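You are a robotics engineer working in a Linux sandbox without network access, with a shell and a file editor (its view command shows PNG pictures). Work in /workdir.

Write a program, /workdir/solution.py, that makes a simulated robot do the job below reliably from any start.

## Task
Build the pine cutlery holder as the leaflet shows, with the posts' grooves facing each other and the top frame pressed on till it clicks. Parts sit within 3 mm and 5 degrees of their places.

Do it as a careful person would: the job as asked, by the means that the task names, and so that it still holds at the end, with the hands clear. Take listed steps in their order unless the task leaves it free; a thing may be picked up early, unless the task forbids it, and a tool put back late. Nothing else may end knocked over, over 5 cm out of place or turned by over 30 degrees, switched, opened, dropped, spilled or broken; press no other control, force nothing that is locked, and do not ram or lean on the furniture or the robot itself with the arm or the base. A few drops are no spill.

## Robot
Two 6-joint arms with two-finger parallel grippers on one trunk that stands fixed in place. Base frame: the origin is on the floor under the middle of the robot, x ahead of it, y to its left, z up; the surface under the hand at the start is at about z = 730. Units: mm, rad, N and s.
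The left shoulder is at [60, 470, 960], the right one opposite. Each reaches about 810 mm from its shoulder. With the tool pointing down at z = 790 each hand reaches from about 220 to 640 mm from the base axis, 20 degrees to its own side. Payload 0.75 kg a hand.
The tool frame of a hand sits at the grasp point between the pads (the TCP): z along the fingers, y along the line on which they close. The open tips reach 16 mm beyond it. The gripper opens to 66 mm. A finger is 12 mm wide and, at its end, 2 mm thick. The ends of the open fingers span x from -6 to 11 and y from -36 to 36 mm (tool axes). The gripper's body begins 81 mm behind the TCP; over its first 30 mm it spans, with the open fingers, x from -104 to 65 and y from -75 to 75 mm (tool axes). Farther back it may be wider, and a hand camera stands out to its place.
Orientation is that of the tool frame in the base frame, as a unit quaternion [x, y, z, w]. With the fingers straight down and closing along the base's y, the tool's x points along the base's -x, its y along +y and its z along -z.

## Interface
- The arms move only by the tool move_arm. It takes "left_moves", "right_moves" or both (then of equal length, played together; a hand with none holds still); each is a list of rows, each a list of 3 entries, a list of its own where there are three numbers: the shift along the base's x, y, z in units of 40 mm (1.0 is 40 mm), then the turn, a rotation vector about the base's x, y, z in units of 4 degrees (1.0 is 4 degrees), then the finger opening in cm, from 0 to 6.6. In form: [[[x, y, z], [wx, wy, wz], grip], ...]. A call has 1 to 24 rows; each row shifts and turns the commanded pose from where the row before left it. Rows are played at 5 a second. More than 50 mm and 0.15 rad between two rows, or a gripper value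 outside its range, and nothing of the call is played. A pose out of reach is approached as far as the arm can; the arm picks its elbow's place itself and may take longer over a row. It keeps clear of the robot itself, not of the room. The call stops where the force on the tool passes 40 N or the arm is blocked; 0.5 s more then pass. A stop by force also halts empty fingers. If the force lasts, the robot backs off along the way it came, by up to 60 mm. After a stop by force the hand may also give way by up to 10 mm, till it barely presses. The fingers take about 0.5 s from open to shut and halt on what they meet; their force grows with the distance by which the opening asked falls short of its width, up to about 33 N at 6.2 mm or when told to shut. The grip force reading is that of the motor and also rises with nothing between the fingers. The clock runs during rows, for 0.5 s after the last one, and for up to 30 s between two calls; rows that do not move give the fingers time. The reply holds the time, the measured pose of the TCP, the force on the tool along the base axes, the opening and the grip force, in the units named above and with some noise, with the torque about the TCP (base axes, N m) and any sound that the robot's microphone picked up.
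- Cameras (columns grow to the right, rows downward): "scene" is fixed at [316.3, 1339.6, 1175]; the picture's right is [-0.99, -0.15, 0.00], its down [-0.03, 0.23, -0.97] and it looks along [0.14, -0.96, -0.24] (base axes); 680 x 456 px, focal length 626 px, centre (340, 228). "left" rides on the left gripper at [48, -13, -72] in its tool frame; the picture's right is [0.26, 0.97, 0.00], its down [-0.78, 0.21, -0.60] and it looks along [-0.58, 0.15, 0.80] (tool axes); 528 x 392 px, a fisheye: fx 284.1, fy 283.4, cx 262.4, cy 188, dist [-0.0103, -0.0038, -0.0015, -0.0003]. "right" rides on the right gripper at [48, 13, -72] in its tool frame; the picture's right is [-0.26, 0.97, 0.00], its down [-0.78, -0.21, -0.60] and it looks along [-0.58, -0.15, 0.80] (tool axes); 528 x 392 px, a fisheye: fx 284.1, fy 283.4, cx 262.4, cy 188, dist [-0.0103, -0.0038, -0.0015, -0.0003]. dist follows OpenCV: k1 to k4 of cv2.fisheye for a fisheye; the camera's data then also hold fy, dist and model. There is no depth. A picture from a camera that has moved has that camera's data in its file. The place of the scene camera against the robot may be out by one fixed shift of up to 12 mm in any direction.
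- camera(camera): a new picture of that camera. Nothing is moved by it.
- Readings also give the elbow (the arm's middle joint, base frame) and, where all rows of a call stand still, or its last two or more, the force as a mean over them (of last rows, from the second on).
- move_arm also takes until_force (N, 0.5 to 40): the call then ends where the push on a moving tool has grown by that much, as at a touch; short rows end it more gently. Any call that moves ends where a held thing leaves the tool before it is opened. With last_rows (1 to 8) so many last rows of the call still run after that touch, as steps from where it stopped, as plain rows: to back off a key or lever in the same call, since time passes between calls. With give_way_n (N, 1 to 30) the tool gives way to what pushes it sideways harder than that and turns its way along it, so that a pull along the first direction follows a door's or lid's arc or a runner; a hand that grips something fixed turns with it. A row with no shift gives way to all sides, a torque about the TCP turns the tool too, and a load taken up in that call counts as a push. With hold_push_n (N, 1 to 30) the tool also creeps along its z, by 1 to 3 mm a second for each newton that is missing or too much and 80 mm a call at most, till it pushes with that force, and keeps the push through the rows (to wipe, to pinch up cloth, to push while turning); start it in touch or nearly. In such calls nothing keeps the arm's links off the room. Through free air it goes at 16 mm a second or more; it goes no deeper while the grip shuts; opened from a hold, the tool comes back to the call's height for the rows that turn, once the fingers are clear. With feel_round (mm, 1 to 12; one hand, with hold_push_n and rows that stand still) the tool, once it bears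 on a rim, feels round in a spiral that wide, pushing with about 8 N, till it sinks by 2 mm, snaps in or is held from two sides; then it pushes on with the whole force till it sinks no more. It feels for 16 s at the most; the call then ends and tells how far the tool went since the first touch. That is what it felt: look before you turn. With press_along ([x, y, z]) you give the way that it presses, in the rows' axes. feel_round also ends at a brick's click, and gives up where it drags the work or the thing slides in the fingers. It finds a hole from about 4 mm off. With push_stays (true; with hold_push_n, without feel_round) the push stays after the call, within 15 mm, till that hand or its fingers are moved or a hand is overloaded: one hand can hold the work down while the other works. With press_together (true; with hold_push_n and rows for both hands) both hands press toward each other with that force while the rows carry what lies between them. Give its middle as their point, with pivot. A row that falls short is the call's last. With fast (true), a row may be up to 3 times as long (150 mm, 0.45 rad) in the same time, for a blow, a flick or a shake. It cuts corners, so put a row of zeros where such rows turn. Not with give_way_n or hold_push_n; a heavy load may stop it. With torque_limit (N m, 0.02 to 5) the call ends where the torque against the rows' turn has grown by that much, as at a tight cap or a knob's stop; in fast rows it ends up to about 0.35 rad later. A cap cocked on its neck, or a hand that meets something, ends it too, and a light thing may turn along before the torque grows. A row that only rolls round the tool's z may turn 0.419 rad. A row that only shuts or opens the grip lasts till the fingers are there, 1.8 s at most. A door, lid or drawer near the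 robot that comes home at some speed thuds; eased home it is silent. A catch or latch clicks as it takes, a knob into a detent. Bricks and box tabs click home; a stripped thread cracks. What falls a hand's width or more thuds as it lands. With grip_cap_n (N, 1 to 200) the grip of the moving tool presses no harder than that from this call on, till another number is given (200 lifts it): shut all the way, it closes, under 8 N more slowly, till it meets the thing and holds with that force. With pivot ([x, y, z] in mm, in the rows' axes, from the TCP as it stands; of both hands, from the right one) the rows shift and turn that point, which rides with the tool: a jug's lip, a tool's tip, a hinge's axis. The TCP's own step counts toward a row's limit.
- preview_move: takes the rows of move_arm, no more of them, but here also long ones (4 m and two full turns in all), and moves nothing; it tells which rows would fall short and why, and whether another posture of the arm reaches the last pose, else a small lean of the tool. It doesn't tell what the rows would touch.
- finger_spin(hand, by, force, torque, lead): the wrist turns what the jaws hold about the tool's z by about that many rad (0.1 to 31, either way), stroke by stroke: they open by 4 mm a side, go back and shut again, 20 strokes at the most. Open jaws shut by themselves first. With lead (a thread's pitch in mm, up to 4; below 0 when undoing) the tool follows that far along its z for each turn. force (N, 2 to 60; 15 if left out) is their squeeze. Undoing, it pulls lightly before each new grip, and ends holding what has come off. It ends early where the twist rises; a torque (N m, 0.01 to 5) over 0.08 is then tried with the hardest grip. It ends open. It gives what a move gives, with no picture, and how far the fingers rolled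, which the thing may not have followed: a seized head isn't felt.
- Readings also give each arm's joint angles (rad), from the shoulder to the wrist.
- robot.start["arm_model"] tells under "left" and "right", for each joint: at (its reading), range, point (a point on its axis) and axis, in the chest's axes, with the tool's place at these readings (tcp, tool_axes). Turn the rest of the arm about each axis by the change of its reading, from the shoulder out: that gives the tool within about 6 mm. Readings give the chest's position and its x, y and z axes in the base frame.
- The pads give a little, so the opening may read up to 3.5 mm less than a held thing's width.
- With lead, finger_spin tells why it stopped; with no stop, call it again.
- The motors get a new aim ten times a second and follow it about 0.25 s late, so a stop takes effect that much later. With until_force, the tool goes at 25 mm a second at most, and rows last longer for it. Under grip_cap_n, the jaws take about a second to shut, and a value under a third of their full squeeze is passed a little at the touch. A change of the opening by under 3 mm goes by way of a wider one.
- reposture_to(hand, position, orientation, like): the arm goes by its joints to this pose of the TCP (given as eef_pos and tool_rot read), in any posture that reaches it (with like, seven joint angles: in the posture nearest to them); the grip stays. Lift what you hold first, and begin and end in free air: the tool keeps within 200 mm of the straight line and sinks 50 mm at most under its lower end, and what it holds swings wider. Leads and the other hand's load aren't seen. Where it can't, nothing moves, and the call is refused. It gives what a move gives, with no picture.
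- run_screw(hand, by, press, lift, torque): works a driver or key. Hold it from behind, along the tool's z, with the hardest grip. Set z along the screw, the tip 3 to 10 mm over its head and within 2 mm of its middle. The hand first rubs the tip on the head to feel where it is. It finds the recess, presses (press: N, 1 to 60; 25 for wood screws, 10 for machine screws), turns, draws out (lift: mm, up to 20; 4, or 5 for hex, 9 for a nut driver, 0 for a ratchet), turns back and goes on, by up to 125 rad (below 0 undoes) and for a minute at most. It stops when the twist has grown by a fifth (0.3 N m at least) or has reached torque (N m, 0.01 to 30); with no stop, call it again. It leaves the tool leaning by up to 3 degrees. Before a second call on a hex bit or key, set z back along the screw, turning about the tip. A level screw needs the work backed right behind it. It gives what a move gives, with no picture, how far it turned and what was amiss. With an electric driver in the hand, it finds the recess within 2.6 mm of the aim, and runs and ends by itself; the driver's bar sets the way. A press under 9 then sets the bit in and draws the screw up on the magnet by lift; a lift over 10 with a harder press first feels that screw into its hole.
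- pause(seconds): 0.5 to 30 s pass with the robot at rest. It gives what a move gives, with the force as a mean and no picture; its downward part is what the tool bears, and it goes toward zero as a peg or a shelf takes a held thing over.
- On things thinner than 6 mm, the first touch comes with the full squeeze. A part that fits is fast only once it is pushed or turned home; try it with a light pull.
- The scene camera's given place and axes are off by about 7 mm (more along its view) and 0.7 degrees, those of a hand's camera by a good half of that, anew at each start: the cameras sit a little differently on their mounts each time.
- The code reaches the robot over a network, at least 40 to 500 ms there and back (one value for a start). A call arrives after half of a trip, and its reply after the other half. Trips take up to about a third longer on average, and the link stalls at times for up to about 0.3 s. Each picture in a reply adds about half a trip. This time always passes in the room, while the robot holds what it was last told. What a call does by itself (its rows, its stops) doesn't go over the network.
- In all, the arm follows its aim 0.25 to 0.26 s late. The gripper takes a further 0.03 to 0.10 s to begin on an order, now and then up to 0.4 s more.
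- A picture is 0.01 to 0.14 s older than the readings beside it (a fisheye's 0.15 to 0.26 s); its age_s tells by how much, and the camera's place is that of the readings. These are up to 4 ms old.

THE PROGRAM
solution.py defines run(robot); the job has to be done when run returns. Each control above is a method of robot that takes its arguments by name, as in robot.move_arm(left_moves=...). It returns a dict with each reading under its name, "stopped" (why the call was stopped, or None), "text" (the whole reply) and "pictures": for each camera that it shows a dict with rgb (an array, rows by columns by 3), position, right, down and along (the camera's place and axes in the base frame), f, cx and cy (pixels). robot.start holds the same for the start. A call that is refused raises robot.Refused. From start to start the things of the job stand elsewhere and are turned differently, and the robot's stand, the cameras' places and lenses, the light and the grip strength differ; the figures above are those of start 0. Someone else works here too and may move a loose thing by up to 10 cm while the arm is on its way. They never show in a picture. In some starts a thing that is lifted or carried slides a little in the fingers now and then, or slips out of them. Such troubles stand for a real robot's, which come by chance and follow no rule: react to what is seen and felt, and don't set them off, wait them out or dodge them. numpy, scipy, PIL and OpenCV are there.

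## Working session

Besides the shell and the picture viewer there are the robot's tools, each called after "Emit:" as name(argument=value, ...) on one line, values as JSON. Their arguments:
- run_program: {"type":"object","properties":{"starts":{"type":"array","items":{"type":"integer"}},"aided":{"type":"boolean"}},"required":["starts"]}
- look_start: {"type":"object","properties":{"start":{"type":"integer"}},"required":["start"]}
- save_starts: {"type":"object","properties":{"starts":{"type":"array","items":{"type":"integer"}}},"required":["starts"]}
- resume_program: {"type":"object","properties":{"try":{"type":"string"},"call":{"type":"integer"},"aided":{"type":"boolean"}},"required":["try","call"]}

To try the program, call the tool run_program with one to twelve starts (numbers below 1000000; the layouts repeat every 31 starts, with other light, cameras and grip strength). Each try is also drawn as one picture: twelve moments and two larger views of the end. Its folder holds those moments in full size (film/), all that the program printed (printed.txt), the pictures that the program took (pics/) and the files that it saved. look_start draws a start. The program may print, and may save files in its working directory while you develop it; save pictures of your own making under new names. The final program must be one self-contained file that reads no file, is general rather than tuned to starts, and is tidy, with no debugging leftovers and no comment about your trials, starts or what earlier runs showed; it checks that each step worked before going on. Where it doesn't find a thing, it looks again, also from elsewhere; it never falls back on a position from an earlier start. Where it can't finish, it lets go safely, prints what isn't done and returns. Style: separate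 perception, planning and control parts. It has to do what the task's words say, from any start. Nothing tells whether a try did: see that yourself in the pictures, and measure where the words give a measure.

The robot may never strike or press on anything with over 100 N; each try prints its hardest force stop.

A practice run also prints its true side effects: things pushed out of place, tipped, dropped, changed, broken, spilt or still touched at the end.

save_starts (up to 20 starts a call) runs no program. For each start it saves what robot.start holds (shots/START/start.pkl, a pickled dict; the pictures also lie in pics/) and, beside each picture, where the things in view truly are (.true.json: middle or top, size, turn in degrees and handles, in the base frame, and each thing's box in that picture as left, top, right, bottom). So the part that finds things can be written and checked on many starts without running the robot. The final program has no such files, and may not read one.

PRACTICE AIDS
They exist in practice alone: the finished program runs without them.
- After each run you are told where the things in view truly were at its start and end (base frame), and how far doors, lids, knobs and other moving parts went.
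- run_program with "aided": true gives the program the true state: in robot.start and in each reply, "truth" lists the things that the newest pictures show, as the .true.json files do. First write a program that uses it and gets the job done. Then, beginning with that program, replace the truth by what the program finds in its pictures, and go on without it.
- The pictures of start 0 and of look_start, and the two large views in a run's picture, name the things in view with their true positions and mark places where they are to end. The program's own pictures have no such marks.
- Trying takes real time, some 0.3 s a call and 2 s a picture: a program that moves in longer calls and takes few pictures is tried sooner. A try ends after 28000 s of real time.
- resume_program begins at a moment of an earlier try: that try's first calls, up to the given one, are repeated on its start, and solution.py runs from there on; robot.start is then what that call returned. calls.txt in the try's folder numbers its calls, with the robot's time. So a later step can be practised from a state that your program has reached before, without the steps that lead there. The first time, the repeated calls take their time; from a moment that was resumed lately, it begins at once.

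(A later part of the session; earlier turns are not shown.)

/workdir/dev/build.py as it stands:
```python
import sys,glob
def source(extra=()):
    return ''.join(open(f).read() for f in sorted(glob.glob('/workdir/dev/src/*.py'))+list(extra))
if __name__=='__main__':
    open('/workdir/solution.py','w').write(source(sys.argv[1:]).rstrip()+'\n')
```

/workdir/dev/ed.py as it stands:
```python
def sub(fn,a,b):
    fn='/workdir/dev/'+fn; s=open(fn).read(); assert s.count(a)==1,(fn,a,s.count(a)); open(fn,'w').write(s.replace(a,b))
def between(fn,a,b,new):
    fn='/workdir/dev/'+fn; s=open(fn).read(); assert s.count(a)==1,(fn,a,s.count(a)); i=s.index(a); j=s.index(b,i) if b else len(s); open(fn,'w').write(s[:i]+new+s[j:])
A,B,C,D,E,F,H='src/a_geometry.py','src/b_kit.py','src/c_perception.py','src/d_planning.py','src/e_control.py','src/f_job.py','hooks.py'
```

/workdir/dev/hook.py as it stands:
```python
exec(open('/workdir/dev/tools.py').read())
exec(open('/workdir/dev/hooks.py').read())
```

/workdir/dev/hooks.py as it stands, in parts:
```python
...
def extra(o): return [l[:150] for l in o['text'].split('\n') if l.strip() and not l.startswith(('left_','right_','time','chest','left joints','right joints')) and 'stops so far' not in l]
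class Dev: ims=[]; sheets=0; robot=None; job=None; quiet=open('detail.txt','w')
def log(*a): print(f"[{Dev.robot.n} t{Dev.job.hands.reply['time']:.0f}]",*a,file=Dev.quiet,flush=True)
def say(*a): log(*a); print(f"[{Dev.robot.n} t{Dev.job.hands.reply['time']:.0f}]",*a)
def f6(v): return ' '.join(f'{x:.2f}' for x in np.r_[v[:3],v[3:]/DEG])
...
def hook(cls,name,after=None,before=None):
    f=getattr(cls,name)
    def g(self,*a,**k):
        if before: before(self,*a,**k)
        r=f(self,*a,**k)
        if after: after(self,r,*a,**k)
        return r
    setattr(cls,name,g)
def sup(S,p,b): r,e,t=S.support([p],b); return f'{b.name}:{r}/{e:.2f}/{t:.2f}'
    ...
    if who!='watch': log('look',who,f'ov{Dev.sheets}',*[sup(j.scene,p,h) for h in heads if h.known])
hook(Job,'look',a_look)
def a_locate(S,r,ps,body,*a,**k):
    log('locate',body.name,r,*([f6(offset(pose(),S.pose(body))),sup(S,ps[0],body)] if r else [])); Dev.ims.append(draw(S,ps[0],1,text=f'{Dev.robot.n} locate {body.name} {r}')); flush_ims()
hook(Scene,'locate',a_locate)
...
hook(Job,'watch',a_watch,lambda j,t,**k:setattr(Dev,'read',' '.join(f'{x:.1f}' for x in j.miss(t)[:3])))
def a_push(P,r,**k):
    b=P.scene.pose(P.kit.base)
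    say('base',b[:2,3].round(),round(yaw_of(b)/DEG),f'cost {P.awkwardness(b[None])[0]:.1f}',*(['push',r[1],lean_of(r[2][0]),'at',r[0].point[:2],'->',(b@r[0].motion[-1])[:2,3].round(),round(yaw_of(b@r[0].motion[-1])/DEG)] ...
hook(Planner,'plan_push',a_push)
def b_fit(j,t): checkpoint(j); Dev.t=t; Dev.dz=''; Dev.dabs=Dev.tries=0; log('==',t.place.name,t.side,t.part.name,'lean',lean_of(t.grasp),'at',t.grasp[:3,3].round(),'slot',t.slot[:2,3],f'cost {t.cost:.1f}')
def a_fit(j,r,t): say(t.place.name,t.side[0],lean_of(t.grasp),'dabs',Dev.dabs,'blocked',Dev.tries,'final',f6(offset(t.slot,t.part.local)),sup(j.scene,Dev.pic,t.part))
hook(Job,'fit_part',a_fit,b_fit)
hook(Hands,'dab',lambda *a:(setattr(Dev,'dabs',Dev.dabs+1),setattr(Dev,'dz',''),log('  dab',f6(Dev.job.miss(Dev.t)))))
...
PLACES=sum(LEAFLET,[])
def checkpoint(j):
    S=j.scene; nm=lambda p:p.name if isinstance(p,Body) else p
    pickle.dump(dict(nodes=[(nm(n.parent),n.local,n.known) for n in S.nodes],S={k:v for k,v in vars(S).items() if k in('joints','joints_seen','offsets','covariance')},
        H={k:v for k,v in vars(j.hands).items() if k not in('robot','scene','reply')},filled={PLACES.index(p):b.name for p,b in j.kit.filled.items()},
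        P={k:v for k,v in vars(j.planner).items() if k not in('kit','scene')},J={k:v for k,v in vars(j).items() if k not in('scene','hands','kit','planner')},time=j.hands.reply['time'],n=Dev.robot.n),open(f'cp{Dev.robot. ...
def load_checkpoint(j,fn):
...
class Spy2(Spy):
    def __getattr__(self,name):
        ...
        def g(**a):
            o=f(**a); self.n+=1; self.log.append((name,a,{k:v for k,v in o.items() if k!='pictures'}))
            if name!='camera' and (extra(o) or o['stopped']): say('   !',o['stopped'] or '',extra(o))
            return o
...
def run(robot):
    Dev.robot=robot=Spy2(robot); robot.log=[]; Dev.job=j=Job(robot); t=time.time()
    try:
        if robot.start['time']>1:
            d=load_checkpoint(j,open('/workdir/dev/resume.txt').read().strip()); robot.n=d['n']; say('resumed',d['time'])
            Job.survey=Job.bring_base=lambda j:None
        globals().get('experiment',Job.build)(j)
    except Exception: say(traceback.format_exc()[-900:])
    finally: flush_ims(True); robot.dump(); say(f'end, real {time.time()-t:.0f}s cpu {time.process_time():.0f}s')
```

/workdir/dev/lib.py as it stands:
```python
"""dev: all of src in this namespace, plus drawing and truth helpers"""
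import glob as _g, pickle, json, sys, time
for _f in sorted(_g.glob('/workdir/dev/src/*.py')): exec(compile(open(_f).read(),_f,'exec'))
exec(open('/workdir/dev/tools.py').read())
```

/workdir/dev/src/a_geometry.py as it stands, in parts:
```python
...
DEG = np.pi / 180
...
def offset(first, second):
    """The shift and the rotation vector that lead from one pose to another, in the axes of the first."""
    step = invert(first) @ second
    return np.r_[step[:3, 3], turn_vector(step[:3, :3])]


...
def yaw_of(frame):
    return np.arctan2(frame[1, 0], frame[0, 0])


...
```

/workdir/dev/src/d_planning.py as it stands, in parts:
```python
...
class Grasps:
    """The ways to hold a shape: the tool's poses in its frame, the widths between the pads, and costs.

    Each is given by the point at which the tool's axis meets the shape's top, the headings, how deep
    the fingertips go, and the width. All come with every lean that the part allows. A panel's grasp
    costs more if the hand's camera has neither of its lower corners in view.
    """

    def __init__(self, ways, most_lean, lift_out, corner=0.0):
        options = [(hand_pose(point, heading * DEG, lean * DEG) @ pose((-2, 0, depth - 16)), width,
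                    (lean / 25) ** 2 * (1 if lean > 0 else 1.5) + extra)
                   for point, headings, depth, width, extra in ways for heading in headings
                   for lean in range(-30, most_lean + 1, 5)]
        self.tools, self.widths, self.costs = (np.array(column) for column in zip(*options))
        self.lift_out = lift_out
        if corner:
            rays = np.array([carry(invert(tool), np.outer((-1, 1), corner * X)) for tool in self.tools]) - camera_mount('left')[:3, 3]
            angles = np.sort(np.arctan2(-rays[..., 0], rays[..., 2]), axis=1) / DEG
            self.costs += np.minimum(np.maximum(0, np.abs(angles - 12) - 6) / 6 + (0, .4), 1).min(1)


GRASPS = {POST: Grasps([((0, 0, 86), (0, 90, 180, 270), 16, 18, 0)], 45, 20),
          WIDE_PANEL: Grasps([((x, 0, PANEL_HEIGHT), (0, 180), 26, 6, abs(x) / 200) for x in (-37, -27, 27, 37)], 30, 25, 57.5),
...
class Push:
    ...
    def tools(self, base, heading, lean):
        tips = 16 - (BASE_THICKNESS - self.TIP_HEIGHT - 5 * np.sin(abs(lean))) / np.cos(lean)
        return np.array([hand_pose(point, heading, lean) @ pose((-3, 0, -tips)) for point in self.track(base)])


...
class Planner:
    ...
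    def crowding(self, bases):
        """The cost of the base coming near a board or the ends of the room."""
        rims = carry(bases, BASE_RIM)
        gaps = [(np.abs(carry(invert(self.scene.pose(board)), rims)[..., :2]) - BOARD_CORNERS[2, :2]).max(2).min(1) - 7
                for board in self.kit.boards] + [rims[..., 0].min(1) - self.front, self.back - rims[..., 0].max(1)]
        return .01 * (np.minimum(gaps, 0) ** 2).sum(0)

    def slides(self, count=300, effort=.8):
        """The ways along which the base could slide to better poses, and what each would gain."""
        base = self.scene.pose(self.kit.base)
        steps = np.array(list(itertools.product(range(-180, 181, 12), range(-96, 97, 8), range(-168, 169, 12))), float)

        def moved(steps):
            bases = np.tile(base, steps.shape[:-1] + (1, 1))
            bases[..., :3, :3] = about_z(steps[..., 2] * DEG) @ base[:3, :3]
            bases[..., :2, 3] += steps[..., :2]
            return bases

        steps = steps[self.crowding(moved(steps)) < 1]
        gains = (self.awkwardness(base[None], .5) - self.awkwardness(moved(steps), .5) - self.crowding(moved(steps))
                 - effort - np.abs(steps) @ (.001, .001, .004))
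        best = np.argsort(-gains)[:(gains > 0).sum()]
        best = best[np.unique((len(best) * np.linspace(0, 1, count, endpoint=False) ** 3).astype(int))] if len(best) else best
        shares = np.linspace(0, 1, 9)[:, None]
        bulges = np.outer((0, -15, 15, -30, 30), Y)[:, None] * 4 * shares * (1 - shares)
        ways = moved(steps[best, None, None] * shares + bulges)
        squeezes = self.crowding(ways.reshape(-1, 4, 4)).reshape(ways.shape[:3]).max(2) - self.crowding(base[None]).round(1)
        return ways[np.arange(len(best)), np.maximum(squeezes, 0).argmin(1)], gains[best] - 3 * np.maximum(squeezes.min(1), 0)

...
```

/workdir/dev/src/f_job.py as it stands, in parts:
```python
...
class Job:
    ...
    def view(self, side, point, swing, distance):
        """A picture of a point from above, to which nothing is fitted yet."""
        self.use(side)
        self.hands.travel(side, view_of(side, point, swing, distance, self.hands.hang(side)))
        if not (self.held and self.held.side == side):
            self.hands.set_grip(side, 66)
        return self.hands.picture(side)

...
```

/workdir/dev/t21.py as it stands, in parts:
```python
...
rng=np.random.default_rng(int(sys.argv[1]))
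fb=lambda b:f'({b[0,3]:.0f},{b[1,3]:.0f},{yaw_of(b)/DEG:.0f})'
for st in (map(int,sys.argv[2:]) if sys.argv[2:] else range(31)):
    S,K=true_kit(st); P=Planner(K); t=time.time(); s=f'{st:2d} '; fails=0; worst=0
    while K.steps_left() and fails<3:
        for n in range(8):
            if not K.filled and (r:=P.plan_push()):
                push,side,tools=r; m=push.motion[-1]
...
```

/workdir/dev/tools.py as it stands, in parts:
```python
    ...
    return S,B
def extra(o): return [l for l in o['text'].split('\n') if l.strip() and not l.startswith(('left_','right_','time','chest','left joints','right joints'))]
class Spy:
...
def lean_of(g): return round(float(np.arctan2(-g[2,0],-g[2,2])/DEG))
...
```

```bash
cd /workdir/dev; python - <<'EOF'
from ed import *
sub(D,"""        bulges = np.outer((0, -15, 15, -30, 30), Y)[:, None] * 4 * shares * (1 - shares)
""","""        bulges = np.array(list(itertools.product((0, 18, 36), (0, -18, 18, -36, 36), [0])))[:, None] * np.sin(np.pi * shares) ** .5
""")
sub(D,"return ways[np.arange(len(best)), np.maximum(squeezes, 0).argmin(1)], gains[best] - 3 * np.maximum(squeezes.min(1), 0)",
"""squeezes = 2 * np.maximum(squeezes, 0) + .003 * np.abs(bulges).sum(2).max(1)
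        return ways[np.arange(len(best)), squeezes.argmin(1)], gains[best] - squeezes.min(1)""")
sub(D,"self.crowding(base[None]).round(1)","self.crowding(base[None])")
sub(D,"16, 18, 0)], 45, 20),","16, 18, 0)], 45, 20, 3),")
sub(D,"""A panel's grasp
    costs more if the hand's camera has neither of its lower corners in view.""","""A grasp costs
    more if the hand's camera has neither of the part's lower corners in view.""")
sub(D,"def slides(self, count=300, effort=.8):","def slides(self, count=200, effort=1.0):")
# hooks
sub(H,"def a_locate(S,r,ps,body,*a,**k):\n","def a_locate(S,r,p,body,*a,**k):\n    ps=[p]\n")
between(H,"def a_push(P,r","def b_fit","""fb=lambda b:f'({b[0,3]:.0f},{b[1,3]:.0f},{yaw_of(b)/DEG:.0f})'
def b_push(j,push,side,tools): checkpoint(j); b=j.kit.base.local; Dev.line+=f' P{side[0]}{lean_of(tools[0])}'; log('== push',side,lean_of(tools[0]),'at',push.point[:2],fb(b),'->',fb(b@push.motion[-1]))
hook(Job,'push_base',None,b_push)
def b_slide(j,t,way): b_fit(j,t); Dev.line+=f' [S{t.side[0]}{lean_of(t.grasp)}{t.place.name[0]}]'; log('== slide',fb(way[0]),'->',fb(way[-1]))
hook(Job,'slide_base',lambda j,r,t,way:log('slid to',fb(j.kit.base.local),'final',f6(offset(t.slot,t.part.local))),b_slide)
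""")
between(H,"def a_fit(j,r,t)","hook(Job,'fit_part'","""def a_fit(j,r,t): Dev.line+=f' {t.place.name[0]}{t.side[0]}{lean_of(t.grasp)}:{Dev.dabs}'+(f'b{Dev.tries}' if Dev.tries else ''); log('fitted',t.place.name,'dabs',Dev.dabs,'blocked',Dev.tries,'final',f6(offset(t.slot,t.part.local)),sup(j.scene,Dev.pic,t.part))
""")
sub(H,"class Dev: ims=[];","class Dev: line=''; ims=[];")
sub(H,"def extra(o)","""_print=print
def print(*a,**k):
    if 'file' not in k and a and isinstance(a[0],str) and not a[0].startswith('['):
        log(*a); Dev.line+=f' <{Dev.robot.n}:{a[0].replace("Setback: ","").replace("the ","")}>'; return
    _print(*a,**k)
def extra(o)""")
sub(H,"if name!='camera' and (extra(o) or o['stopped']): say('   !',o['stopped'] or '',extra(o))","if name!='camera' and (extra(o) or o['stopped']): log('   !',o['stopped'] or '',extra(o)); Dev.line+=' !'+';'.join(e.replace('heard: ','')[:50] for e in extra(o))")
sub(H,"say(f'end, real {time.time()-t:.0f}s cpu {time.process_time():.0f}s')","say(Dev.line,f'| cpu {time.process_time():.0f}s')")
sub(H,"            Job.survey=Job.bring_base=lambda j:None\n","")
sub(H,"if k not in('scene','hands','kit','planner')}","if k not in('scene','hands','kit','planner','held')}")
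sub(H,"def checkpoint(j):\n","def checkpoint(j):\n    if j.held: return\n")
sub(H,"hook(Job,'look',a_look)","hook(Job,'look',a_look)\nhook(Job,'view',lambda j,r,*a:setattr(Dev,'pic',r))")
EOF
export OMP_NUM_THREADS=1; (python t21.py 0 $(seq 0 15) > /tmp/p1.txt 2>&1 &  python t21.py 0 $(seq 16 30) > /tmp/p2.txt 2>&1; wait); cat /tmp/p1.txt /tmp/p2.txt | sed 's/([-0-9,]*)\]/]/g' | cut -c1-150; cd ..; python dev/build.py dev/hook.py
```

```text
 0 Pl10 cl5 cl10 cl0 cl0 wl0 wl0 [Sl0w] er5 [Sl0w] er5 dr-15 tr15  worst 1.3 (6s)
 1 Pr10 Pr0 Pr0 cl5 cl10 cr15 [Sr0c] cl5 wl10 wl25 er0 er-5 dr-5 tr0  worst 2.4 (6s)
 2 cl5 [Sl5c] cl5 cl5 cl20 wl0 wl10 er-5 er5 dr0 tr0  worst 1.6 (4s)
 3 cl5 [Sl-5c] cl0 cl5 cl0 wl0 wl0 er-5 [Sr0e] er5 dr0 tr0  worst 0.2 (6s)
 4 cl0 cl0 cl0 cl0 wl0 wl0 er0 [Sl0e] er0 dr-5 tr0  worst 0.3 (4s)
 5 Pr10 cl10 [Sr0c] cl5 cl15 cr15 wl15 wl25 er0 er-5 dr-5 tr0  worst 2.4 (3s)
 6 Pr30 Pr20 Pr20 Pr20 cl0 cl15 [Sr0c] cl5 cl0 wl5 wl10 er0 er-5 dr-5 tr0  worst 1.1 (7s)
 7 Pr40 Pl20 cl0 [Sl0c] cl0 cl10 cl15 wl0 wl0 er0 er-10 dr5 tr5  worst 0.7 (7s)
 8 Pr30 Pr10 Pl10 Pr30 Pl20 Pr10 Pl20 Pr30 cl10 [Sl10c] cl5 [Sr15c] cl0 cl10 wl5 [Sl5c] wl5 [Sl15c] er0 [Sr-5w] er0 dr5 tr5  worst 0.6 (13s)
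 9 cl5 [Sl5c] cl5 cl0 cl15 wl0 wl0 er0 er-5 dr-5 tr0  worst 0.7 (4s)
10 cl10 [Sr0c] cl5 cl5 cr0 wl0 wl15 er-5 er-5 dr-5 tr0  worst 1.8 (2s)
11 cl0 cl0 cl15 cl15 wl0 wl0 er5 er-15 dr5 tr10  worst 0.9 (4s)
12 cl5 cl0 cl0 cl0 wl0 wl0 [Sl0w] er0 er5 dr0 tr0  worst 0.4 (6s)
13 Pr20 Pr10 cl0 [Sr0c] cl0 cl10 [Sr5c] cl0 wl5 wl25 er0 er-5 dr-5 tr0  worst 2.6 (7s)
14 Pl30 Pl30 cl0 cl0 cl0 cl15 wl0 wl10 er5 el25 dr25 tr20  worst 1.8 (4s)
15 Pr0 cl5 cl0 cl15 [Sl0c] cl10 wl0 wl0 er5 er-5 dr0 tr0  worst 0.6 (5s)
16 Pr20 Pr10 cl5 cl15 [Sr0c] cl5 cl15 wl10 NONE [Sr0w] NONE [Sr0w] NONE  worst 2.5 (8s)
17 Pl20 Pl10 Pl30 Pl10 Pl10 Pl20 Pl10 Pl30 cl35 [Sr25c] cl0 cl0 cl10 wl5 wl0 er-10 [Sl0w] er-10 dr-30 tr30  worst 3.7 (11s)
18 Pl10 cl0 cl0 cl10 cl0 wl0 wl5 er0 er-15 dr5 tr-5  worst 1.0 (4s)
19 Pl10 Pl10 cl0 cl0 cl15 cl25 wl0 wl5 [Sl0w] er30 [Sl0w] er-15 dr-30 tr25  worst 3.5 (6s)
20 cl0 cl0 cl0 cl10 wl0 wl0 er5 el10 dr-10 tr10  worst 1.1 (4s)
21 Pr0 Pr0 Pr20 Pr-20 Pr20 cl20 [Sr-5c] [Sr0c] cl10 [Sr15c] cl10 cr30 wl30 [Sr5w] wl20 er0 er-20 dr5 tr5  worst 3.0 (9s)
22 Pr0 cl5 cl5 cl0 cr10 wl0 [Sr0w] wl5 er0 er-5 dr-5 tr0  worst 0.4 (5s)
23 Pr0 Pr10 cl0 cl0 cl15 cr15 wl0 wl5 er0 er0 dr0 tr0  worst 0.9 (5s)
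24 Pr40 Pr10 cl45 [Sl45c] cl0 cl10 cl20 wl5 wl20 [Sr0w] er-5 [Sr0w] er5 dr10 tr10  worst 4.8 (7s)
25 Pl30 cl0 cl0 cl10 [Sr0c] cl0 wl5 wl0 er5 er-5 dr-5 tr0  worst 0.3 (5s)
26 Pl30 cl0 cl0 cl10 cl20 wl5 wl0 er-5 [Sr0e] er5 dr0 tr0  worst 1.1 (5s)
27 Pr10 cl5 cr5 cl20 cr20 [Sr0c] wl5 wl10 er-5 er-5 dr-5 tr0  worst 1.1 (6s)
28 Pr0 cl5 cl10 cr5 cr20 [Sr0c] wl5 wl5 er-5 er-5 dr-5 tr-5  worst 1.0 (5s)
29 cl5 [Sl-5c] cl0 cl10 cl0 wl0 wl0 [Sl0w] er0 er-5 dr-5 tr0  worst 0.4 (5s)
30 Pr0 cl0 cl5 [Sr0c] cl0 cl0 wl5 wl10 er5 er-5 dr-5 tr0  worst 0.9 (5s)
```

Emit:
run_program(starts=[126,127,128,133,134,135,136,139,142,146,150,153])

```text
start 126: the program ran to its end; ended at 1331 s after 669 calls; force stops 0; side effects: none; picture: runs/024_start126/film.png
truly, at the start (base frame, mm): pine base middle [428.0, -59.0, 740.0], turned -43.0 degrees; corner post middle [308.0, 301.0, 793.0], turned 1.0 degrees; corner post middle [309.0, 235.0, 793.0], turned -89.0 degrees; corner post middle [309.0, 169.0, 793.0], turned -179.0 degrees; corner post middle [310.0, 103.0, 793.0], turned 1.0 degrees; wide panel middle [391.0, 202.0, 782.0], turned 91.0 degrees; wide panel middle [476.0, 203.0, 782.0], turned 91.0 degrees; narrow panel middle [320.0, -265.0, 782.0], turned -90.0 degrees; narrow panel middle [405.0, -265.0, 782.0], turned -90.0 degrees; narrow panel middle [490.0, -265.0, 782.0], turned -90.0 degrees; top frame middle [436.0, -494.0, 751.0], turned 67.0 degrees; panel board middle [405.0, -340.0, 743.0], turned -90.0 degrees; post board middle [394.0, 202.0, 743.0], turned -89.0 degrees; cup middle [664.0, -217.0, 767.0], turned -86.0 degrees; saucer middle [663.0, -200.0, 741.0], turned -90.0 degrees
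truly, at the end (base frame, mm): pine base middle [351.0, -20.0, 740.0], turned -4.0 degrees; corner post middle [287.0, -52.0, 791.0], turned -4.0 degrees; corner post middle [261.0, 78.0, 747.0], turned 67.0 degrees; corner post middle [452.0, 67.0, 751.0], turned 139.0 degrees; corner post middle [411.0, -61.0, 791.0], turned 86.0 degrees; wide panel middle [352.0, -4.0, 755.0], turned 176.0 degrees; wide panel middle [475.0, 203.0, 782.0], turned 91.0 degrees; narrow panel middle [320.0, -265.0, 782.0], turned -90.0 degrees; narrow panel middle [405.0, -265.0, 782.0], turned -90.0 degrees; narrow panel middle [490.0, -265.0, 782.0], turned -90.0 degrees; top frame middle [436.0, -494.0, 751.0], turned 67.0 degrees; panel board middle [405.0, -340.0, 743.0], turned -90.0 degrees
truly, parts that move: kettle lid turns from 0 (shut) to 82 (open) degrees: -0 at the start, -0 to -0 on the way, -0 at the end; kettle switch turns from 0 (shut) to 14 (open) degrees: 0 at the start, 0 to 0 on the way, 0 at the end
[669 t1331]  cl5:2 [Sl5c] cl5:4 cl10:8 cr15:4 <249:wide panel stuck on its way down.> <280:base was not found.> <308:base is not where it should be.> <338:base was not found.> <365:base was not found.> <397:base was not found.> <426:base was not found.> <455:base was not found.> <484:base was not found.> <513:base was not found.> <538:base is not where it should be.> <609:wide panel does not stand in its place.> <638:base was not found.> <668:base was not found.> | cpu 157s

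start 127: the program ran to its end; ended at 1688 s after 951 calls; force stops 0; side effects: none; picture: runs/024_start127/film.png
truly, at the start (base frame, mm): pine base middle [457.0, 28.0, 740.0], turned -89.0 degrees; corner post middle [316.0, 400.0, 793.0], turned 4.0 degrees; corner post middle [321.0, 334.0, 793.0], turned -86.0 degrees; corner post middle [325.0, 269.0, 793.0], turned -176.0 degrees; corner post middle [330.0, 203.0, 793.0], turned 4.0 degrees; wide panel middle [405.0, 306.0, 782.0], turned 94.0 degrees; wide panel middle [490.0, 312.0, 782.0], turned 94.0 degrees; narrow panel middle [281.0, -144.0, 782.0], turned -98.0 degrees; narrow panel middle [365.0, -156.0, 782.0], turned -98.0 degrees; narrow panel middle [450.0, -167.0, 782.0], turned -98.0 degrees; top frame middle [446.0, -329.0, 752.0], turned 109.0 degrees; panel board middle [355.0, -230.0, 743.0], turned -98.0 degrees; post board middle [408.0, 306.0, 743.0], turned -86.0 degrees; cup middle [614.0, -117.0, 767.0], turned -86.0 degrees; silver sachet middle [587.0, 48.0, 733.0]; saucer middle [613.0, -100.0, 741.0], turned -90.0 degrees
truly, at the end (base frame, mm): pine base middle [287.0, 34.0, 740.0], turned -64.0 degrees; corner post middle [227.0, 74.0, 791.0], turned -63.0 degrees; corner post middle [294.0, 106.0, 791.0], turned -154.0 degrees; corner post middle [348.0, -6.0, 791.0], turned 116.0 degrees; corner post middle [281.0, -38.0, 791.0], turned 25.0 degrees; wide panel middle [318.0, 50.0, 794.0], turned 116.0 degrees; wide panel middle [256.0, 20.0, 794.0], turned -64.0 degrees; narrow panel middle [261.0, 90.0, 794.0], turned 26.0 degrees; narrow panel middle [315.0, -22.0, 794.0], turned -154.0 degrees; narrow panel middle [287.0, 35.0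, 794.0], turned -154.0 degrees; top frame middle [440.0, -327.0, 752.0], turned 109.0 degrees; post board middle [408.0, 306.0, 743.0], turned -86.0 degrees; panel board middle [355.0, -230.0, 743.0], turned -98.0 degrees
truly, parts that move: kettle lid turns from 0 (shut) to 82 (open) degrees: -0 at the start, -0 to -0 on the way, -0 at the end; kettle switch turns from 0 (shut) to 14 (open) degrees: 0 at the start, 0 to 0 on the way, 0 at the end
[951 t1688]  cl5:2 [Sl-5c] cl5:12 cl0:4 cl0:2 wl0:8 wl0:2 er0:2 er-10:5 dr5:3 !stopped in row 6 (right hand): the held thing left <445:right arm's move ended early: stopped in row 6 (right hand): held thing left tool; commanded pose is now measured one.> <468:top frame is not where it should be.> <486:top frame is not where it should be.> <511:top frame is not where it should be.> <530:top frame is not where it should be.> <549:top frame is not where it should be.> <568:top frame is not where it should be.> <586:top frame is not where it should be.> <611:top frame is not where it should be.> <636:top frame is not where it should be.> <654:top frame is not where it should be.> <747:top frame stuck on its way down.> <851:top frame stuck on its way down.> <948:top frame stuck on its way down.> | cpu 132s

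start 128: the program ran to its end; ended at 804 s after 571 calls; force stops 0; side effects: none; picture: runs/024_start128/film.png
truly, at the start (base frame, mm): pine base middle [307.0, 54.0, 740.0], turned -152.0 degrees; corner post middle [232.0, 415.0, 793.0], turned -3.0 degrees; corner post middle [230.0, 349.0, 793.0], turned -93.0 degrees; corner post middle [227.0, 283.0, 793.0], turned 177.0 degrees; corner post middle [224.0, 218.0, 793.0], turned -3.0 degrees; wide panel middle [310.0, 312.0, 782.0], turned 87.0 degrees; wide panel middle [395.0, 308.0, 782.0], turned 87.0 degrees; narrow panel middle [217.0, -151.0, 782.0], turned -94.0 degrees; narrow panel middle [302.0, -157.0, 782.0], turned -94.0 degrees; narrow panel middle [386.0, -162.0, 782.0], turned -94.0 degrees; top frame middle [353.0, -370.0, 752.0], turned -171.0 degrees; panel board middle [297.0, -232.0, 743.0], turned -94.0 degrees; post board middle [313.0, 312.0, 743.0], turned -93.0 degrees; cup middle [564.0, -117.0, 767.0], turned -86.0 degrees; silver sachet middle [537.0, 48.0, 733.0]; saucer middle [563.0, -100.0, 741.0], turned -90.0 degrees
truly, at the end (base frame, mm): pine base middle [287.0, -4.0, 740.0], turned -173.0 degrees; corner post middle [221.0, 26.0, 791.0], turned -83.0 degrees; corner post middle [344.0, 40.0, 791.0], turned -173.0 degrees; corner post middle [353.0, -33.0, 791.0], turned 97.0 degrees; corner post middle [230.0, -48.0, 791.0], turned 7.0 degrees; wide panel middle [290.0, -39.0, 794.0], turned 7.0 degrees; wide panel middle [282.0, 30.0, 794.0], turned -174.0 degrees; narrow panel middle [348.0, 4.0, 794.0], turned -83.0 degrees; narrow panel middle [225.0, -11.0, 794.0], turned -83.0 degrees; narrow panel middle [286.0, -6.0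, 794.0], turned -83.0 degrees; top frame middle [287.0, -4.0, 852.0], turned -173.0 degrees; post board middle [313.0, 312.0, 743.0], turned -93.0 degrees; panel board middle [300.0, -232.0, 743.0], turned -94.0 degrees
truly, parts that move: kettle switch turns from 0 (shut) to 14 (open) degrees: 0 at the start, 0 to 0 on the way, 0 at the end
[571 t804]  cl0:10 cl0:5 cl0:2 cl0:2 <224:wide panel stuck on its way down.> wl0:9 wl0:6 er0:4 [Sl0e] er5:8 dr-5:6 !snap tr0:2 | cpu 89s

start 133: the program ran to its end; ended at 730 s after 494 calls; force stops 0; side effects: none; picture: runs/024_start133/film.png
truly, at the start (base frame, mm): pine base middle [360.0, -67.0, 740.0], turned 102.0 degrees; corner post middle [306.0, 299.0, 793.0], turned 0.0 degrees; corner post middle [307.0, 233.0, 793.0], turned -90.0 degrees; corner post middle [307.0, 167.0, 793.0], turned -180.0 degrees; corner post middle [308.0, 101.0, 793.0], turned 0.0 degrees; wide panel middle [390.0, 199.0, 782.0], turned 90.0 degrees; wide panel middle [475.0, 200.0, 782.0], turned 90.0 degrees; narrow panel middle [270.0, -265.0, 782.0], turned -90.0 degrees; narrow panel middle [355.0, -265.0, 782.0], turned -90.0 degrees; narrow panel middle [440.0, -265.0, 782.0], turned -90.0 degrees; top frame middle [428.0, -389.0, 752.0], turned 177.0 degrees; post board middle [392.0, 199.0, 743.0], turned -90.0 degrees; panel board middle [355.0, -340.0, 743.0], turned -90.0 degrees; cup middle [614.0, -217.0, 767.0], turned -86.0 degrees; saucer middle [613.0, -200.0, 741.0], turned -90.0 degrees; silver sachet middle [587.0, -52.0, 733.0]
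truly, at the end (base frame, mm): pine base middle [273.0, -33.0, 740.0], turned 92.0 degrees; corner post middle [238.0, -96.0, 791.0], turned 2.0 degrees; corner post middle [233.0, 28.0, 791.0], turned -88.0 degrees; corner post middle [307.0, 30.0, 791.0], turned -178.0 degrees; corner post middle [311.0, -94.0, 791.0], turned 92.0 degrees; wide panel middle [307.0, -32.0, 794.0], turned 92.0 degrees; wide panel middle [238.0, -35.0, 794.0], turned -88.0 degrees; narrow panel middle [270.0, 29.0, 794.0], turned -178.0 degrees; narrow panel middle [274.0, -95.0, 794.0], turned -178.0 degrees; narrow panel middle [271.0, -34.0, 794.0], turned -178.0 degrees; top frame middle [273.0, -33.0, 852.0], turned 92.0 degrees; panel board middle [355.0, -340.0, 743.0], turned -90.0 degrees
[494 t730]  cl5:4 cl0:3 [Sl0c] cl10:3 cl15:2 wl0:2 wl0:8 er0:5 er-5:6 dr-5:4 !snap tr0:1 | cpu 81s

start 134: the program ran to its end; ended at 1132 s after 491 calls; force stops 0; side effects: none; picture: runs/024_start134/film.png
truly, at the start (base frame, mm): pine base middle [382.0, -103.0, 740.0], turned -4.0 degrees; corner post middle [220.0, 257.0, 793.0], turned -2.0 degrees; corner post middle [218.0, 191.0, 793.0], turned -92.0 degrees; corner post middle [216.0, 125.0, 793.0], turned 178.0 degrees; corner post middle [213.0, 59.0, 793.0], turned -2.0 degrees; wide panel middle [299.0, 154.0, 782.0], turned 88.0 degrees; wide panel middle [384.0, 151.0, 782.0], turned 88.0 degrees; narrow panel middle [223.0, -257.0, 782.0], turned -89.0 degrees; narrow panel middle [308.0, -256.0, 782.0], turned -89.0 degrees; narrow panel middle [393.0, -255.0, 782.0], turned -89.0 degrees; top frame middle [418.0, -400.0, 752.0], turned 164.0 degrees; post board middle [302.0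, 154.0, 743.0], turned -92.0 degrees; silver sachet middle [537.0, -52.0, 733.0]; panel board middle [309.0, -331.0, 743.0], turned -89.0 degrees; cup middle [564.0, -217.0, 767.0], turned -86.0 degrees; cutlery holder leaflet middle [704.0, 156.0, 863.0], turned -94.0 degrees
truly, at the end (base frame, mm): pine base middle [249.0, -65.0, 740.0], turned -4.0 degrees; corner post middle [220.0, 257.0, 793.0], turned -2.0 degrees; corner post middle [196.0, -151.0, 739.0], turned 97.0 degrees; corner post middle [216.0, 125.0, 793.0], turned 178.0 degrees; corner post middle [213.0, 59.0, 793.0], turned -2.0 degrees; wide panel middle [299.0, 154.0, 782.0], turned 88.0 degrees; wide panel middle [384.0, 151.0, 782.0], turned 88.0 degrees; narrow panel middle [223.0, -257.0, 782.0], turned -89.0 degrees; narrow panel middle [308.0, -256.0, 782.0], turned -89.0 degrees; narrow panel middle [393.0, -255.0, 782.0], turned -89.0 degrees; top frame middle [418.0, -400.0, 752.0], turned 164.0 degrees; panel board middle [309.0, -331.0, 743.0], turned -89.0 degrees
truly, parts that move: kettle switch turns from 0 (shut) to 14 (open) degrees: 0 at the start, 0 to 0 on the way, 0 at the end; kettle lid turns from 0 (shut) to 82 (open) degrees: -0 at the start, -0 to -0 on the way, -0 at the end
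[491 t1132]  cl10:15b1 [Sr0c] <105:part 2 is not where it should be.> <130:base is not where it should be.> <155:base is not where it should be.> <179:base is not where it should be.> <207:base is not where it should be.> <244:base is not where it should be.> <277:base is not where it should be.> <311:base was not found.> <353:base is not where it should be.> <388:base is not where it should be.> <423:base is not where it should be.> !thud, thud;stopped in row 21 (right hand): the held thing lef <445:right arm's move ended early: stopped in row 21 (right hand): held thing left tool; commanded pose is now measured one.> <464:part 2 is not where it should be.> <488:part 2 is not where it should be.> | cpu 108s

start 135: the program ran to its end; ended at 871 s after 574 calls; force stops 0; side effects: none; picture: runs/024_start135/film.png
truly, at the start (base frame, mm): pine base middle [379.0, 22.0, 740.0], turned 129.0 degrees; corner post middle [224.0, 390.0, 793.0], turned 0.0 degrees; corner post middle [224.0, 324.0, 793.0], turned -90.0 degrees; corner post middle [223.0, 258.0, 793.0], turned 180.0 degrees; corner post middle [223.0, 192.0, 793.0], turned 0.0 degrees; wide panel middle [306.0, 289.0, 782.0], turned 90.0 degrees; wide panel middle [391.0, 288.0, 782.0], turned 90.0 degrees; narrow panel middle [219.0, -164.0, 782.0], turned -93.0 degrees; narrow panel middle [304.0, -169.0, 782.0], turned -93.0 degrees; narrow panel middle [388.0, -173.0, 782.0], turned -93.0 degrees; top frame middle [359.0, -309.0, 752.0], turned -111.0 degrees; post board middle [309.0, 289.0, 743.0], turned -90.0 degrees; panel board middle [300.0, -243.0, 743.0], turned -93.0 degrees; silver sachet middle [537.0, 48.0, 733.0]; cup middle [564.0, -117.0, 767.0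], turned -86.0 degrees; cutlery holder leaflet middle [707.0, 235.0, 863.0], turned -89.0 degrees
truly, at the end (base frame, mm): pine base middle [372.0, 25.0, 740.0], turned 128.0 degrees; corner post middle [305.0, 50.0, 791.0], turned -52.0 degrees; corner post middle [363.0, 97.0, 791.0], turned -142.0 degrees; corner post middle [440.0, 0.0, 791.0], turned 128.0 degrees; corner post middle [382.0, -47.0, 791.0], turned 39.0 degrees; wide panel middle [400.0, 46.0, 794.0], turned 129.0 degrees; wide panel middle [345.0, 3.0, 794.0], turned -51.0 degrees; narrow panel middle [334.0, 73.0, 794.0], turned 39.0 degrees; narrow panel middle [411.0, -23.0, 794.0], turned -142.0 degrees; narrow panel middle [371.0, 23.0, 794.0], turned -142.0 degrees; top frame middle [372.0, 25.0, 852.0], turned 128.0 degrees; post board middle [309.0, 289.0, 743.0], turned -90.0 degrees; panel board middle [300.0, -244.0, 743.0], turned -93.0 degrees
truly, parts that move: kettle lid turns from 0 (shut) to 82 (open) degrees: -0 at the start, -0 to -0 on the way, -0 at the end; kettle switch turns from 0 (shut) to 14 (open) degrees: 0 at the start, 0 to 0 on the way, 0 at the end
[574 t871]  cl0:11 cl0:6 cl15:2 cl10:2 wl0:13 wl0:9 er5:6 er-15:36b6 dr5:2 !snap tr10:2 | cpu 104s

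start 136: the program ran to its end; ended at 1047 s after 512 calls; force stops 1, the hardest at 40 N; side effects: none; picture: runs/024_start136/film.png
truly, at the start (base frame, mm): pine base middle [386.0, 93.0, 740.0], turned 173.0 degrees; corner post middle [310.0, 459.0, 793.0], turned 4.0 degrees; corner post middle [314.0, 393.0, 793.0], turned -86.0 degrees; corner post middle [319.0, 327.0, 793.0], turned -176.0 degrees; corner post middle [323.0, 261.0, 793.0], turned 4.0 degrees; wide panel middle [399.0, 364.0, 782.0], turned 94.0 degrees; wide panel middle [484.0, 370.0, 782.0], turned 94.0 degrees; narrow panel middle [274.0, -133.0, 782.0], turned -85.0 degrees; narrow panel middle [358.0, -126.0, 782.0], turned -85.0 degrees; narrow panel middle [443.0, -118.0, 782.0], turned -85.0 degrees; top frame middle [416.0, -304.0, 752.0], turned 71.0 degrees; post board middle [402.0, 364.0, 743.0], turned -86.0 degrees; panel board middle [365.0, -201.0, 743.0], turned -85.0 degrees; cup middle [614.0, -67.0, 767.0], turned -86.0 degrees; saucer middle [613.0, -50.0, 741.0], turned -90.0 degrees; cutlery holder leaflet middle [750.0, 254.0, 863.0], turned -88.0 degrees
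truly, at the end (base frame, mm): pine base middle [380.0, 49.0, 740.0], turned 172.0 degrees; corner post middle [313.0, 21.0, 791.0], turned -8.0 degrees; corner post middle [323.0, 94.0, 791.0], turned -98.0 degrees; corner post middle [446.0, 78.0, 791.0], turned 172.0 degrees; corner post middle [436.0, 4.0, 791.0], turned 83.0 degrees; wide panel middle [384.0, 84.0, 794.0], turned 172.0 degrees; wide panel middle [374.0, 15.0, 794.0], turned -8.0 degrees; narrow panel middle [274.0, -133.0, 782.0], turned -85.0 degrees; narrow panel middle [356.0, -125.0, 782.0], turned -85.0 degrees; narrow panel middle [444.0, -118.0, 782.0], turned -85.0 degrees; top frame middle [417.0, -304.0, 752.0], turned 71.0 degrees; post board middle [402.0, 364.0, 743.0], turned -86.0 degrees; panel board middle [366.0, -200.0, 743.0], turned -85.0 degrees
truly, parts that move: kettle lid turns from 0 (shut) to 82 (open) degrees: -0 at the start, -0 to -0 on the way, -0 at the end; kettle switch turns from 0 (shut) to 14 (open) degrees: 0 at the start, 0 to 0 on the way, 0 at the end
[512 t1047]  <23:corner post is not where it was.> <40:corner post is not where it was.> <57:corner post is not where it was.> <74:corner post is not where it was.> <91:corner post is not where it was.> <108:corner post is not where it was.> <125:corner post is not where it was.> <142:corner post is not where it was.> <159:corner post is not where it was.> <176:corner post is not where it was.> <193:corner post is not where it was.> cl0:4 cl0:1 cl0:3 cl0:1 wl0:3 wl0:2 [Sl0w] <464:end panel is not where it was.> !stopped in row 3 (right hand): the force on the to <489:right arm's move ended early: stopped in row 3 (right hand): force on tool passed its limit at 40 N (readings are from after stop); commanded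 pose is now measured one.> <510:end panel is not where it was.> | cpu 101s

start 139: the program ran to its end; ended at 780 s after 490 calls; force stops 0; side effects: none; picture: runs/024_start139/film.png
truly, at the start (base frame, mm): pine base middle [359.0, -62.0, 740.0], turned 3.0 degrees; corner post middle [321.0, 323.0, 793.0], turned 0.0 degrees; corner post middle [321.0, 257.0, 793.0], turned -90.0 degrees; corner post middle [321.0, 191.0, 793.0], turned 180.0 degrees; corner post middle [321.0, 125.0, 793.0], turned 0.0 degrees; wide panel middle [404.0, 223.0, 782.0], turned 90.0 degrees; wide panel middle [489.0, 223.0, 782.0], turned 90.0 degrees; narrow panel middle [272.0, -250.0, 782.0], turned -91.0 degrees; narrow panel middle [357.0, -251.0, 782.0], turned -91.0 degrees; narrow panel middle [442.0, -253.0, 782.0], turned -91.0 degrees; top frame middle [438.0, -407.0, 752.0], turned -62.0 degrees; panel board middle [355.0, -326.0, 743.0], turned -91.0 degrees; post board middle [406.0, 223.0, 743.0], turned -90.0 degrees; cup middle [614.0, -217.0, 767.0], turned -86.0 degrees; saucer middle [613.0, -200.0, 741.0], turned -90.0 degrees; silver sachet middle [587.0, -52.0, 733.0]
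truly, at the end (base frame, mm): pine base middle [366.0, -15.0, 740.0], turned -33.0 degrees; corner post middle [293.0, -12.0, 791.0], turned -33.0 degrees; corner post middle [334.0, 50.0, 791.0], turned -123.0 degrees; corner post middle [438.0, -17.0, 791.0], turned 147.0 degrees; corner post middle [397.0, -79.0, 791.0], turned 57.0 degrees; wide panel middle [385.0, 14.0, 794.0], turned 147.0 degrees; wide panel middle [346.0, -43.0, 794.0], turned -33.0 degrees; narrow panel middle [417.0, -49.0, 794.0], turned -123.0 degrees; narrow panel middle [313.0, 19.0, 794.0], turned -124.0 degrees; narrow panel middle [365.0, -16.0, 794.0], turned -124.0 degrees; top frame middle [366.0, -15.0, 852.0], turned -33.0 degrees; panel board middle [355.0, -326.0, 743.0], turned -91.0 degrees
truly, parts that move: kettle lid turns from 0 (shut) to 82 (open) degrees: -0 at the start, -0 to -0 on the way, -0 at the end
[490 t780]  Pr0 cl0:1 cl0:5 cl15:15 cl25:3 wl0:3 wl5:7 er5:2 er5:11 dr5:9 !snap tr5:4 | cpu 68s

start 142: the program ran to its end; ended at 1621 s after 938 calls; force stops 0; side effects: ch short2 is still touched; picture: runs/024_start142/film.png
truly, at the start (base frame, mm): pine base middle [413.0, 41.0, 740.0], turned 25.0 degrees; corner post middle [276.0, 391.0, 793.0], turned 3.0 degrees; corner post middle [279.0, 325.0, 793.0], turned -87.0 degrees; corner post middle [282.0, 259.0, 793.0], turned -177.0 degrees; corner post middle [285.0, 193.0, 793.0], turned 3.0 degrees; wide panel middle [363.0, 295.0, 782.0], turned 93.0 degrees; wide panel middle [448.0, 299.0, 782.0], turned 93.0 degrees; narrow panel middle [273.0, -176.0, 782.0], turned -87.0 degrees; narrow panel middle [358.0, -172.0, 782.0], turned -87.0 degrees; narrow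 panel middle [443.0, -168.0, 782.0], turned -87.0 degrees; top frame middle [310.0, -302.0, 752.0], turned -22.0 degrees; post board middle [365.0, 295.0, 743.0], turned -87.0 degrees; panel board middle [361.0, -247.0, 743.0], turned -87.0 degrees; cup middle [614.0, -117.0, 767.0], turned -86.0 degrees; silver sachet middle [587.0, 48.0, 733.0]; saucer middle [613.0, -100.0, 741.0], turned -90.0 degrees
truly, at the end (base frame, mm): pine base middle [332.0, 18.0, 740.0], turned 12.0 degrees; corner post middle [264.0, 42.0, 791.0], turned -78.0 degrees; corner post middle [385.0, 67.0, 791.0], turned -169.0 degrees; corner post middle [400.0, -5.0, 791.0], turned 102.0 degrees; corner post middle [279.0, -31.0, 791.0], turned 12.0 degrees; wide panel middle [325.0, 52.0, 794.0], turned -168.0 degrees; wide panel middle [340.0, -15.0, 794.0], turned 12.0 degrees; narrow panel middle [393.0, 31.0, 794.0], turned 102.0 degrees; narrow panel middle [271.0, 6.0, 794.0], turned -78.0 degrees; narrow panel middle [268.0, -465.0, 1036.0], turned -180.0 degrees; top frame middle [310.0, -302.0, 752.0], turned -22.0 degrees; post board middle [365.0, 295.0, 743.0], turned -87.0 degrees; panel board middle [361.0, -247.0, 743.0], turned -87.0 degrees
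truly, parts that move: kettle lid turns from 0 (shut) to 82 (open) degrees: -0 at the start, -0 to -0 on the way, -0 at the end
[938 t1621]  Pl10 cl0:8 cl0:4 cl10:3 cl0:3 wl0:4 wl5:7b2 er-5:5 er-10:4 <415:divider is not where it was.> <434:divider is not where it was.> <453:divider is not where it was.> <472:divider is not where it was.> <491:divider is not where it was.> <510:divider is not where it was.> <568:divider stuck on its way down.> <614:divider stuck on its way down.> <659:divider stuck on its way down.> <726:divider stuck on its way down.> <782:divider stuck on its way down.> <830:divider stuck on its way down.> <878:divider stuck on its way down.> <935:divider stuck on its way down.> | cpu 179s

start 146: the program ran to its end; ended at 1906 s after 1074 calls; force stops 0; side effects: none; picture: runs/024_start146/film.png
truly, at the start (base frame, mm): pine base middle [347.0, -68.0, 740.0], turned 23.0 degrees; corner post middle [254.0, 280.0, 793.0], turned 5.0 degrees; corner post middle [261.0, 215.0, 793.0], turned -85.0 degrees; corner post middle [267.0, 149.0, 793.0], turned -175.0 degrees; corner post middle [273.0, 83.0, 793.0], turned 5.0 degrees; wide panel middle [346.0, 188.0, 782.0], turned 95.0 degrees; wide panel middle [431.0, 196.0, 782.0], turned 95.0 degrees; narrow panel middle [274.0, -282.0, 782.0], turned -89.0 degrees; narrow panel middle [359.0, -280.0, 782.0], turned -89.0 degrees; narrow panel middle [444.0, -277.0, 782.0], turned -89.0 degrees; top frame middle [360.0, -491.0, 752.0], turned -156.0 degrees; post board middle [348.0, 189.0, 743.0], turned -85.0 degrees; panel board middle [361.0, -355.0, 743.0], turned -89.0 degrees; silver sachet middle [587.0, -52.0, 733.0]; cup middle [614.0, -217.0, 767.0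], turned -86.0 degrees; saucer middle [613.0, -200.0, 741.0], turned -90.0 degrees
truly, at the end (base frame, mm): pine base middle [322.0, -67.0, 740.0], turned -64.0 degrees; corner post middle [262.0, -27.0, 791.0], turned -65.0 degrees; corner post middle [328.0, 5.0, 791.0], turned -154.0 degrees; corner post middle [382.0, -107.0, 791.0], turned 116.0 degrees; corner post middle [316.0, -139.0, 791.0], turned 26.0 degrees; wide panel middle [353.0, -52.0, 794.0], turned 116.0 degrees; wide panel middle [291.0, -82.0, 794.0], turned -64.0 degrees; narrow panel middle [295.0, -11.0, 794.0], turned -154.0 degrees; narrow panel middle [349.0, -123.0, 794.0], turned -154.0 degrees; narrow panel middle [321.0, -67.0, 794.0], turned -154.0 degrees; top frame middle [322.0, -67.0, 852.0], turned -64.0 degrees; panel board middle [361.0, -355.0, 743.0], turned -89.0 degrees
truly, parts that move: kettle lid turns from 0 (shut) to 82 (open) degrees: -0 at the start, -0 to -0 on the way, -0 at the end; kettle switch turns from 0 (shut) to 14 (open) degrees: 0 at the start, 0 to 0 on the way, 0 at the end
[1074 t1906]  Pr0 cl5:2 cl5:2 cl0:2 cr10:7 wl0:11 [Sr0w] <282:wide panel stuck on its way down.> <341:wide panel stuck on its way down.> <441:wide panel stuck on its way down.> <459:base is not where it should be.> <520:wide panel stuck on its way down.> <581:wide panel stuck on its way down.> <637:wide panel stuck on its way down.> <699:wide panel stuck on its way down.> <783:wide panel stuck on its way down.> wr0:4 wl5:3 er0:7 er-5:5 dr-5:5 !snap tr-5:2 | cpu 161s

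start 150: the program ran to its end; ended at 1460 s after 929 calls; force stops 0; side effects: ch long0 is still touched; picture: runs/024_start150/film.png
truly, at the start (base frame, mm): pine base middle [455.0, 8.0, 740.0], turned 93.0 degrees; corner post middle [263.0, 366.0, 793.0], turned 14.0 degrees; corner post middle [279.0, 302.0, 793.0], turned -76.0 degrees; corner post middle [296.0, 238.0, 793.0], turned -166.0 degrees; corner post middle [312.0, 174.0, 793.0], turned 14.0 degrees; wide panel middle [368.0, 289.0, 782.0], turned 104.0 degrees; wide panel middle [450.0, 310.0, 782.0], turned 104.0 degrees; narrow panel middle [270.0, -165.0, 782.0], turned -90.0 degrees; narrow panel middle [355.0, -165.0, 782.0], turned -90.0 degrees; narrow panel middle [440.0, -165.0, 782.0], turned -90.0 degrees; top frame middle [309.0, -283.0, 752.0], turned 162.0 degrees; post board middle [370.0, 290.0, 743.0], turned -76.0 degrees; panel board middle [355.0, -240.0, 743.0], turned -90.0 degrees; cutlery holder leaflet middle [732.0, 251.0, 865.0], turned -95.0 degrees; cup middle [614.0, -117.0, 767.0], turned -86.0 degrees; silver sachet middle [606.0, 30.0, 744.0]
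truly, at the end (base frame, mm): pine base middle [279.0, 40.0, 743.0], turned 103.0 degrees; corner post middle [231.0, 93.0, 798.0], turned -77.0 degrees; corner post middle [302.0, 107.0, 797.0], turned -166.0 degrees; corner post middle [331.0, -78.0, 745.0], turned -29.0 degrees; corner post middle [258.0, -31.0, 792.0], turned 13.0 degrees; wide panel middle [263.0, 468.0, 1034.0], turned 180.0 degrees; wide panel middle [450.0, 310.0, 782.0], turned 104.0 degrees; narrow panel middle [270.0, -165.0, 782.0], turned -90.0 degrees; narrow panel middle [355.0, -165.0, 782.0], turned -90.0 degrees; narrow panel middle [440.0, -165.0, 782.0], turned -90.0 degrees; top frame middle [309.0, -283.0, 752.0], turned 162.0 degrees; post board middle [370.0, 290.0, 743.0], turned -76.0 degrees; panel board middle [355.0, -240.0, 743.0], turned -90.0 degrees
[929 t1460]  Pl30 <24:base is not where it was.> cl0:9 cl10:11 cl0:2 [Sl0c] <257:corner post stuck on its way down.> <289:corner post stuck on its way down.> <324:corner post stuck on its way down.> <361:corner post stuck on its way down.> <403:corner post stuck on its way down.> <483:corner post stuck on its way down.> <522:corner post stuck on its way down.> <561:corner post stuck on its way down.> <602:corner post stuck on its way down.> <670:corner post stuck on its way down.> <721:corner post stuck on its way down.> cl5:9 <906:wide panel stuck on its way down.> !thud <927:base is not where it should be.> | cpu 143s

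start 153: the program ran to its end; ended at 667 s after 482 calls; force stops 0; side effects: none; picture: runs/024_start153/film.png
truly, at the start (base frame, mm): pine base middle [369.0, -32.0, 740.0], turned 74.0 degrees; corner post middle [303.0, 341.0, 793.0], turned -5.0 degrees; corner post middle [298.0, 275.0, 793.0], turned -95.0 degrees; corner post middle [292.0, 209.0, 793.0], turned 175.0 degrees; corner post middle [287.0, 143.0, 793.0], turned -5.0 degrees; wide panel middle [377.0, 235.0, 782.0], turned 85.0 degrees; wide panel middle [462.0, 228.0, 782.0], turned 85.0 degrees; narrow panel middle [267.0, -233.0, 782.0], turned -90.0 degrees; narrow panel middle [352.0, -233.0, 782.0], turned -90.0 degrees; narrow panel middle [437.0, -232.0, 782.0], turned -90.0 degrees; top frame middle [462.0, -369.0, 752.0], turned 142.0 degrees; post board middle [380.0, 234.0, 743.0], turned -95.0 degrees; panel board middle [352.0, -308.0, 743.0], turned -90.0 degrees; silver sachet middle [587.0, -2.0, 733.0]; cup middle [614.0, -167.0, 767.0], turned -86.0 degrees; cutlery holder leaflet middle [731.0, 163.0, 863.0], turned -83.0 degrees
truly, at the end (base frame, mm): pine base middle [273.0, 2.0, 740.0], turned 89.0 degrees; corner post middle [237.0, 65.0, 791.0], turned -91.0 degrees; corner post middle [309.0, -61.0, 791.0], turned 89.0 degrees; corner post middle [311.0, 64.0, 791.0], turned 179.0 degrees; corner post middle [235.0, -59.0, 791.0], turned -1.0 degrees; wide panel middle [307.0, 1.0, 794.0], turned 89.0 degrees; wide panel middle [239.0, 3.0, 794.0], turned -91.0 degrees; narrow panel middle [274.0, 64.0, 794.0], turned -1.0 degrees; narrow panel middle [272.0, -60.0, 794.0], turned 179.0 degrees; narrow panel middle [273.0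, 2.0, 794.0], turned 179.0 degrees; top frame middle [273.0, 2.0, 852.0], turned 89.0 degrees; panel board middle [352.0, -308.0, 743.0], turned -90.0 degrees; post board middle [380.0, 234.0, 743.0], turned -95.0 degrees
truly, parts that move: kettle lid turns from 0 (shut) to 82 (open) degrees: -0 at the start, -0 to -0 on the way, -0 at the end
[482 t666]  cl5:2 [Sl10c] cl5:3 cl10:2 cl0:1 wl0:4 wl0:5 er-5:3 er-15:5 dr-5:3 !snap tr0:2 | cpu 73s
```

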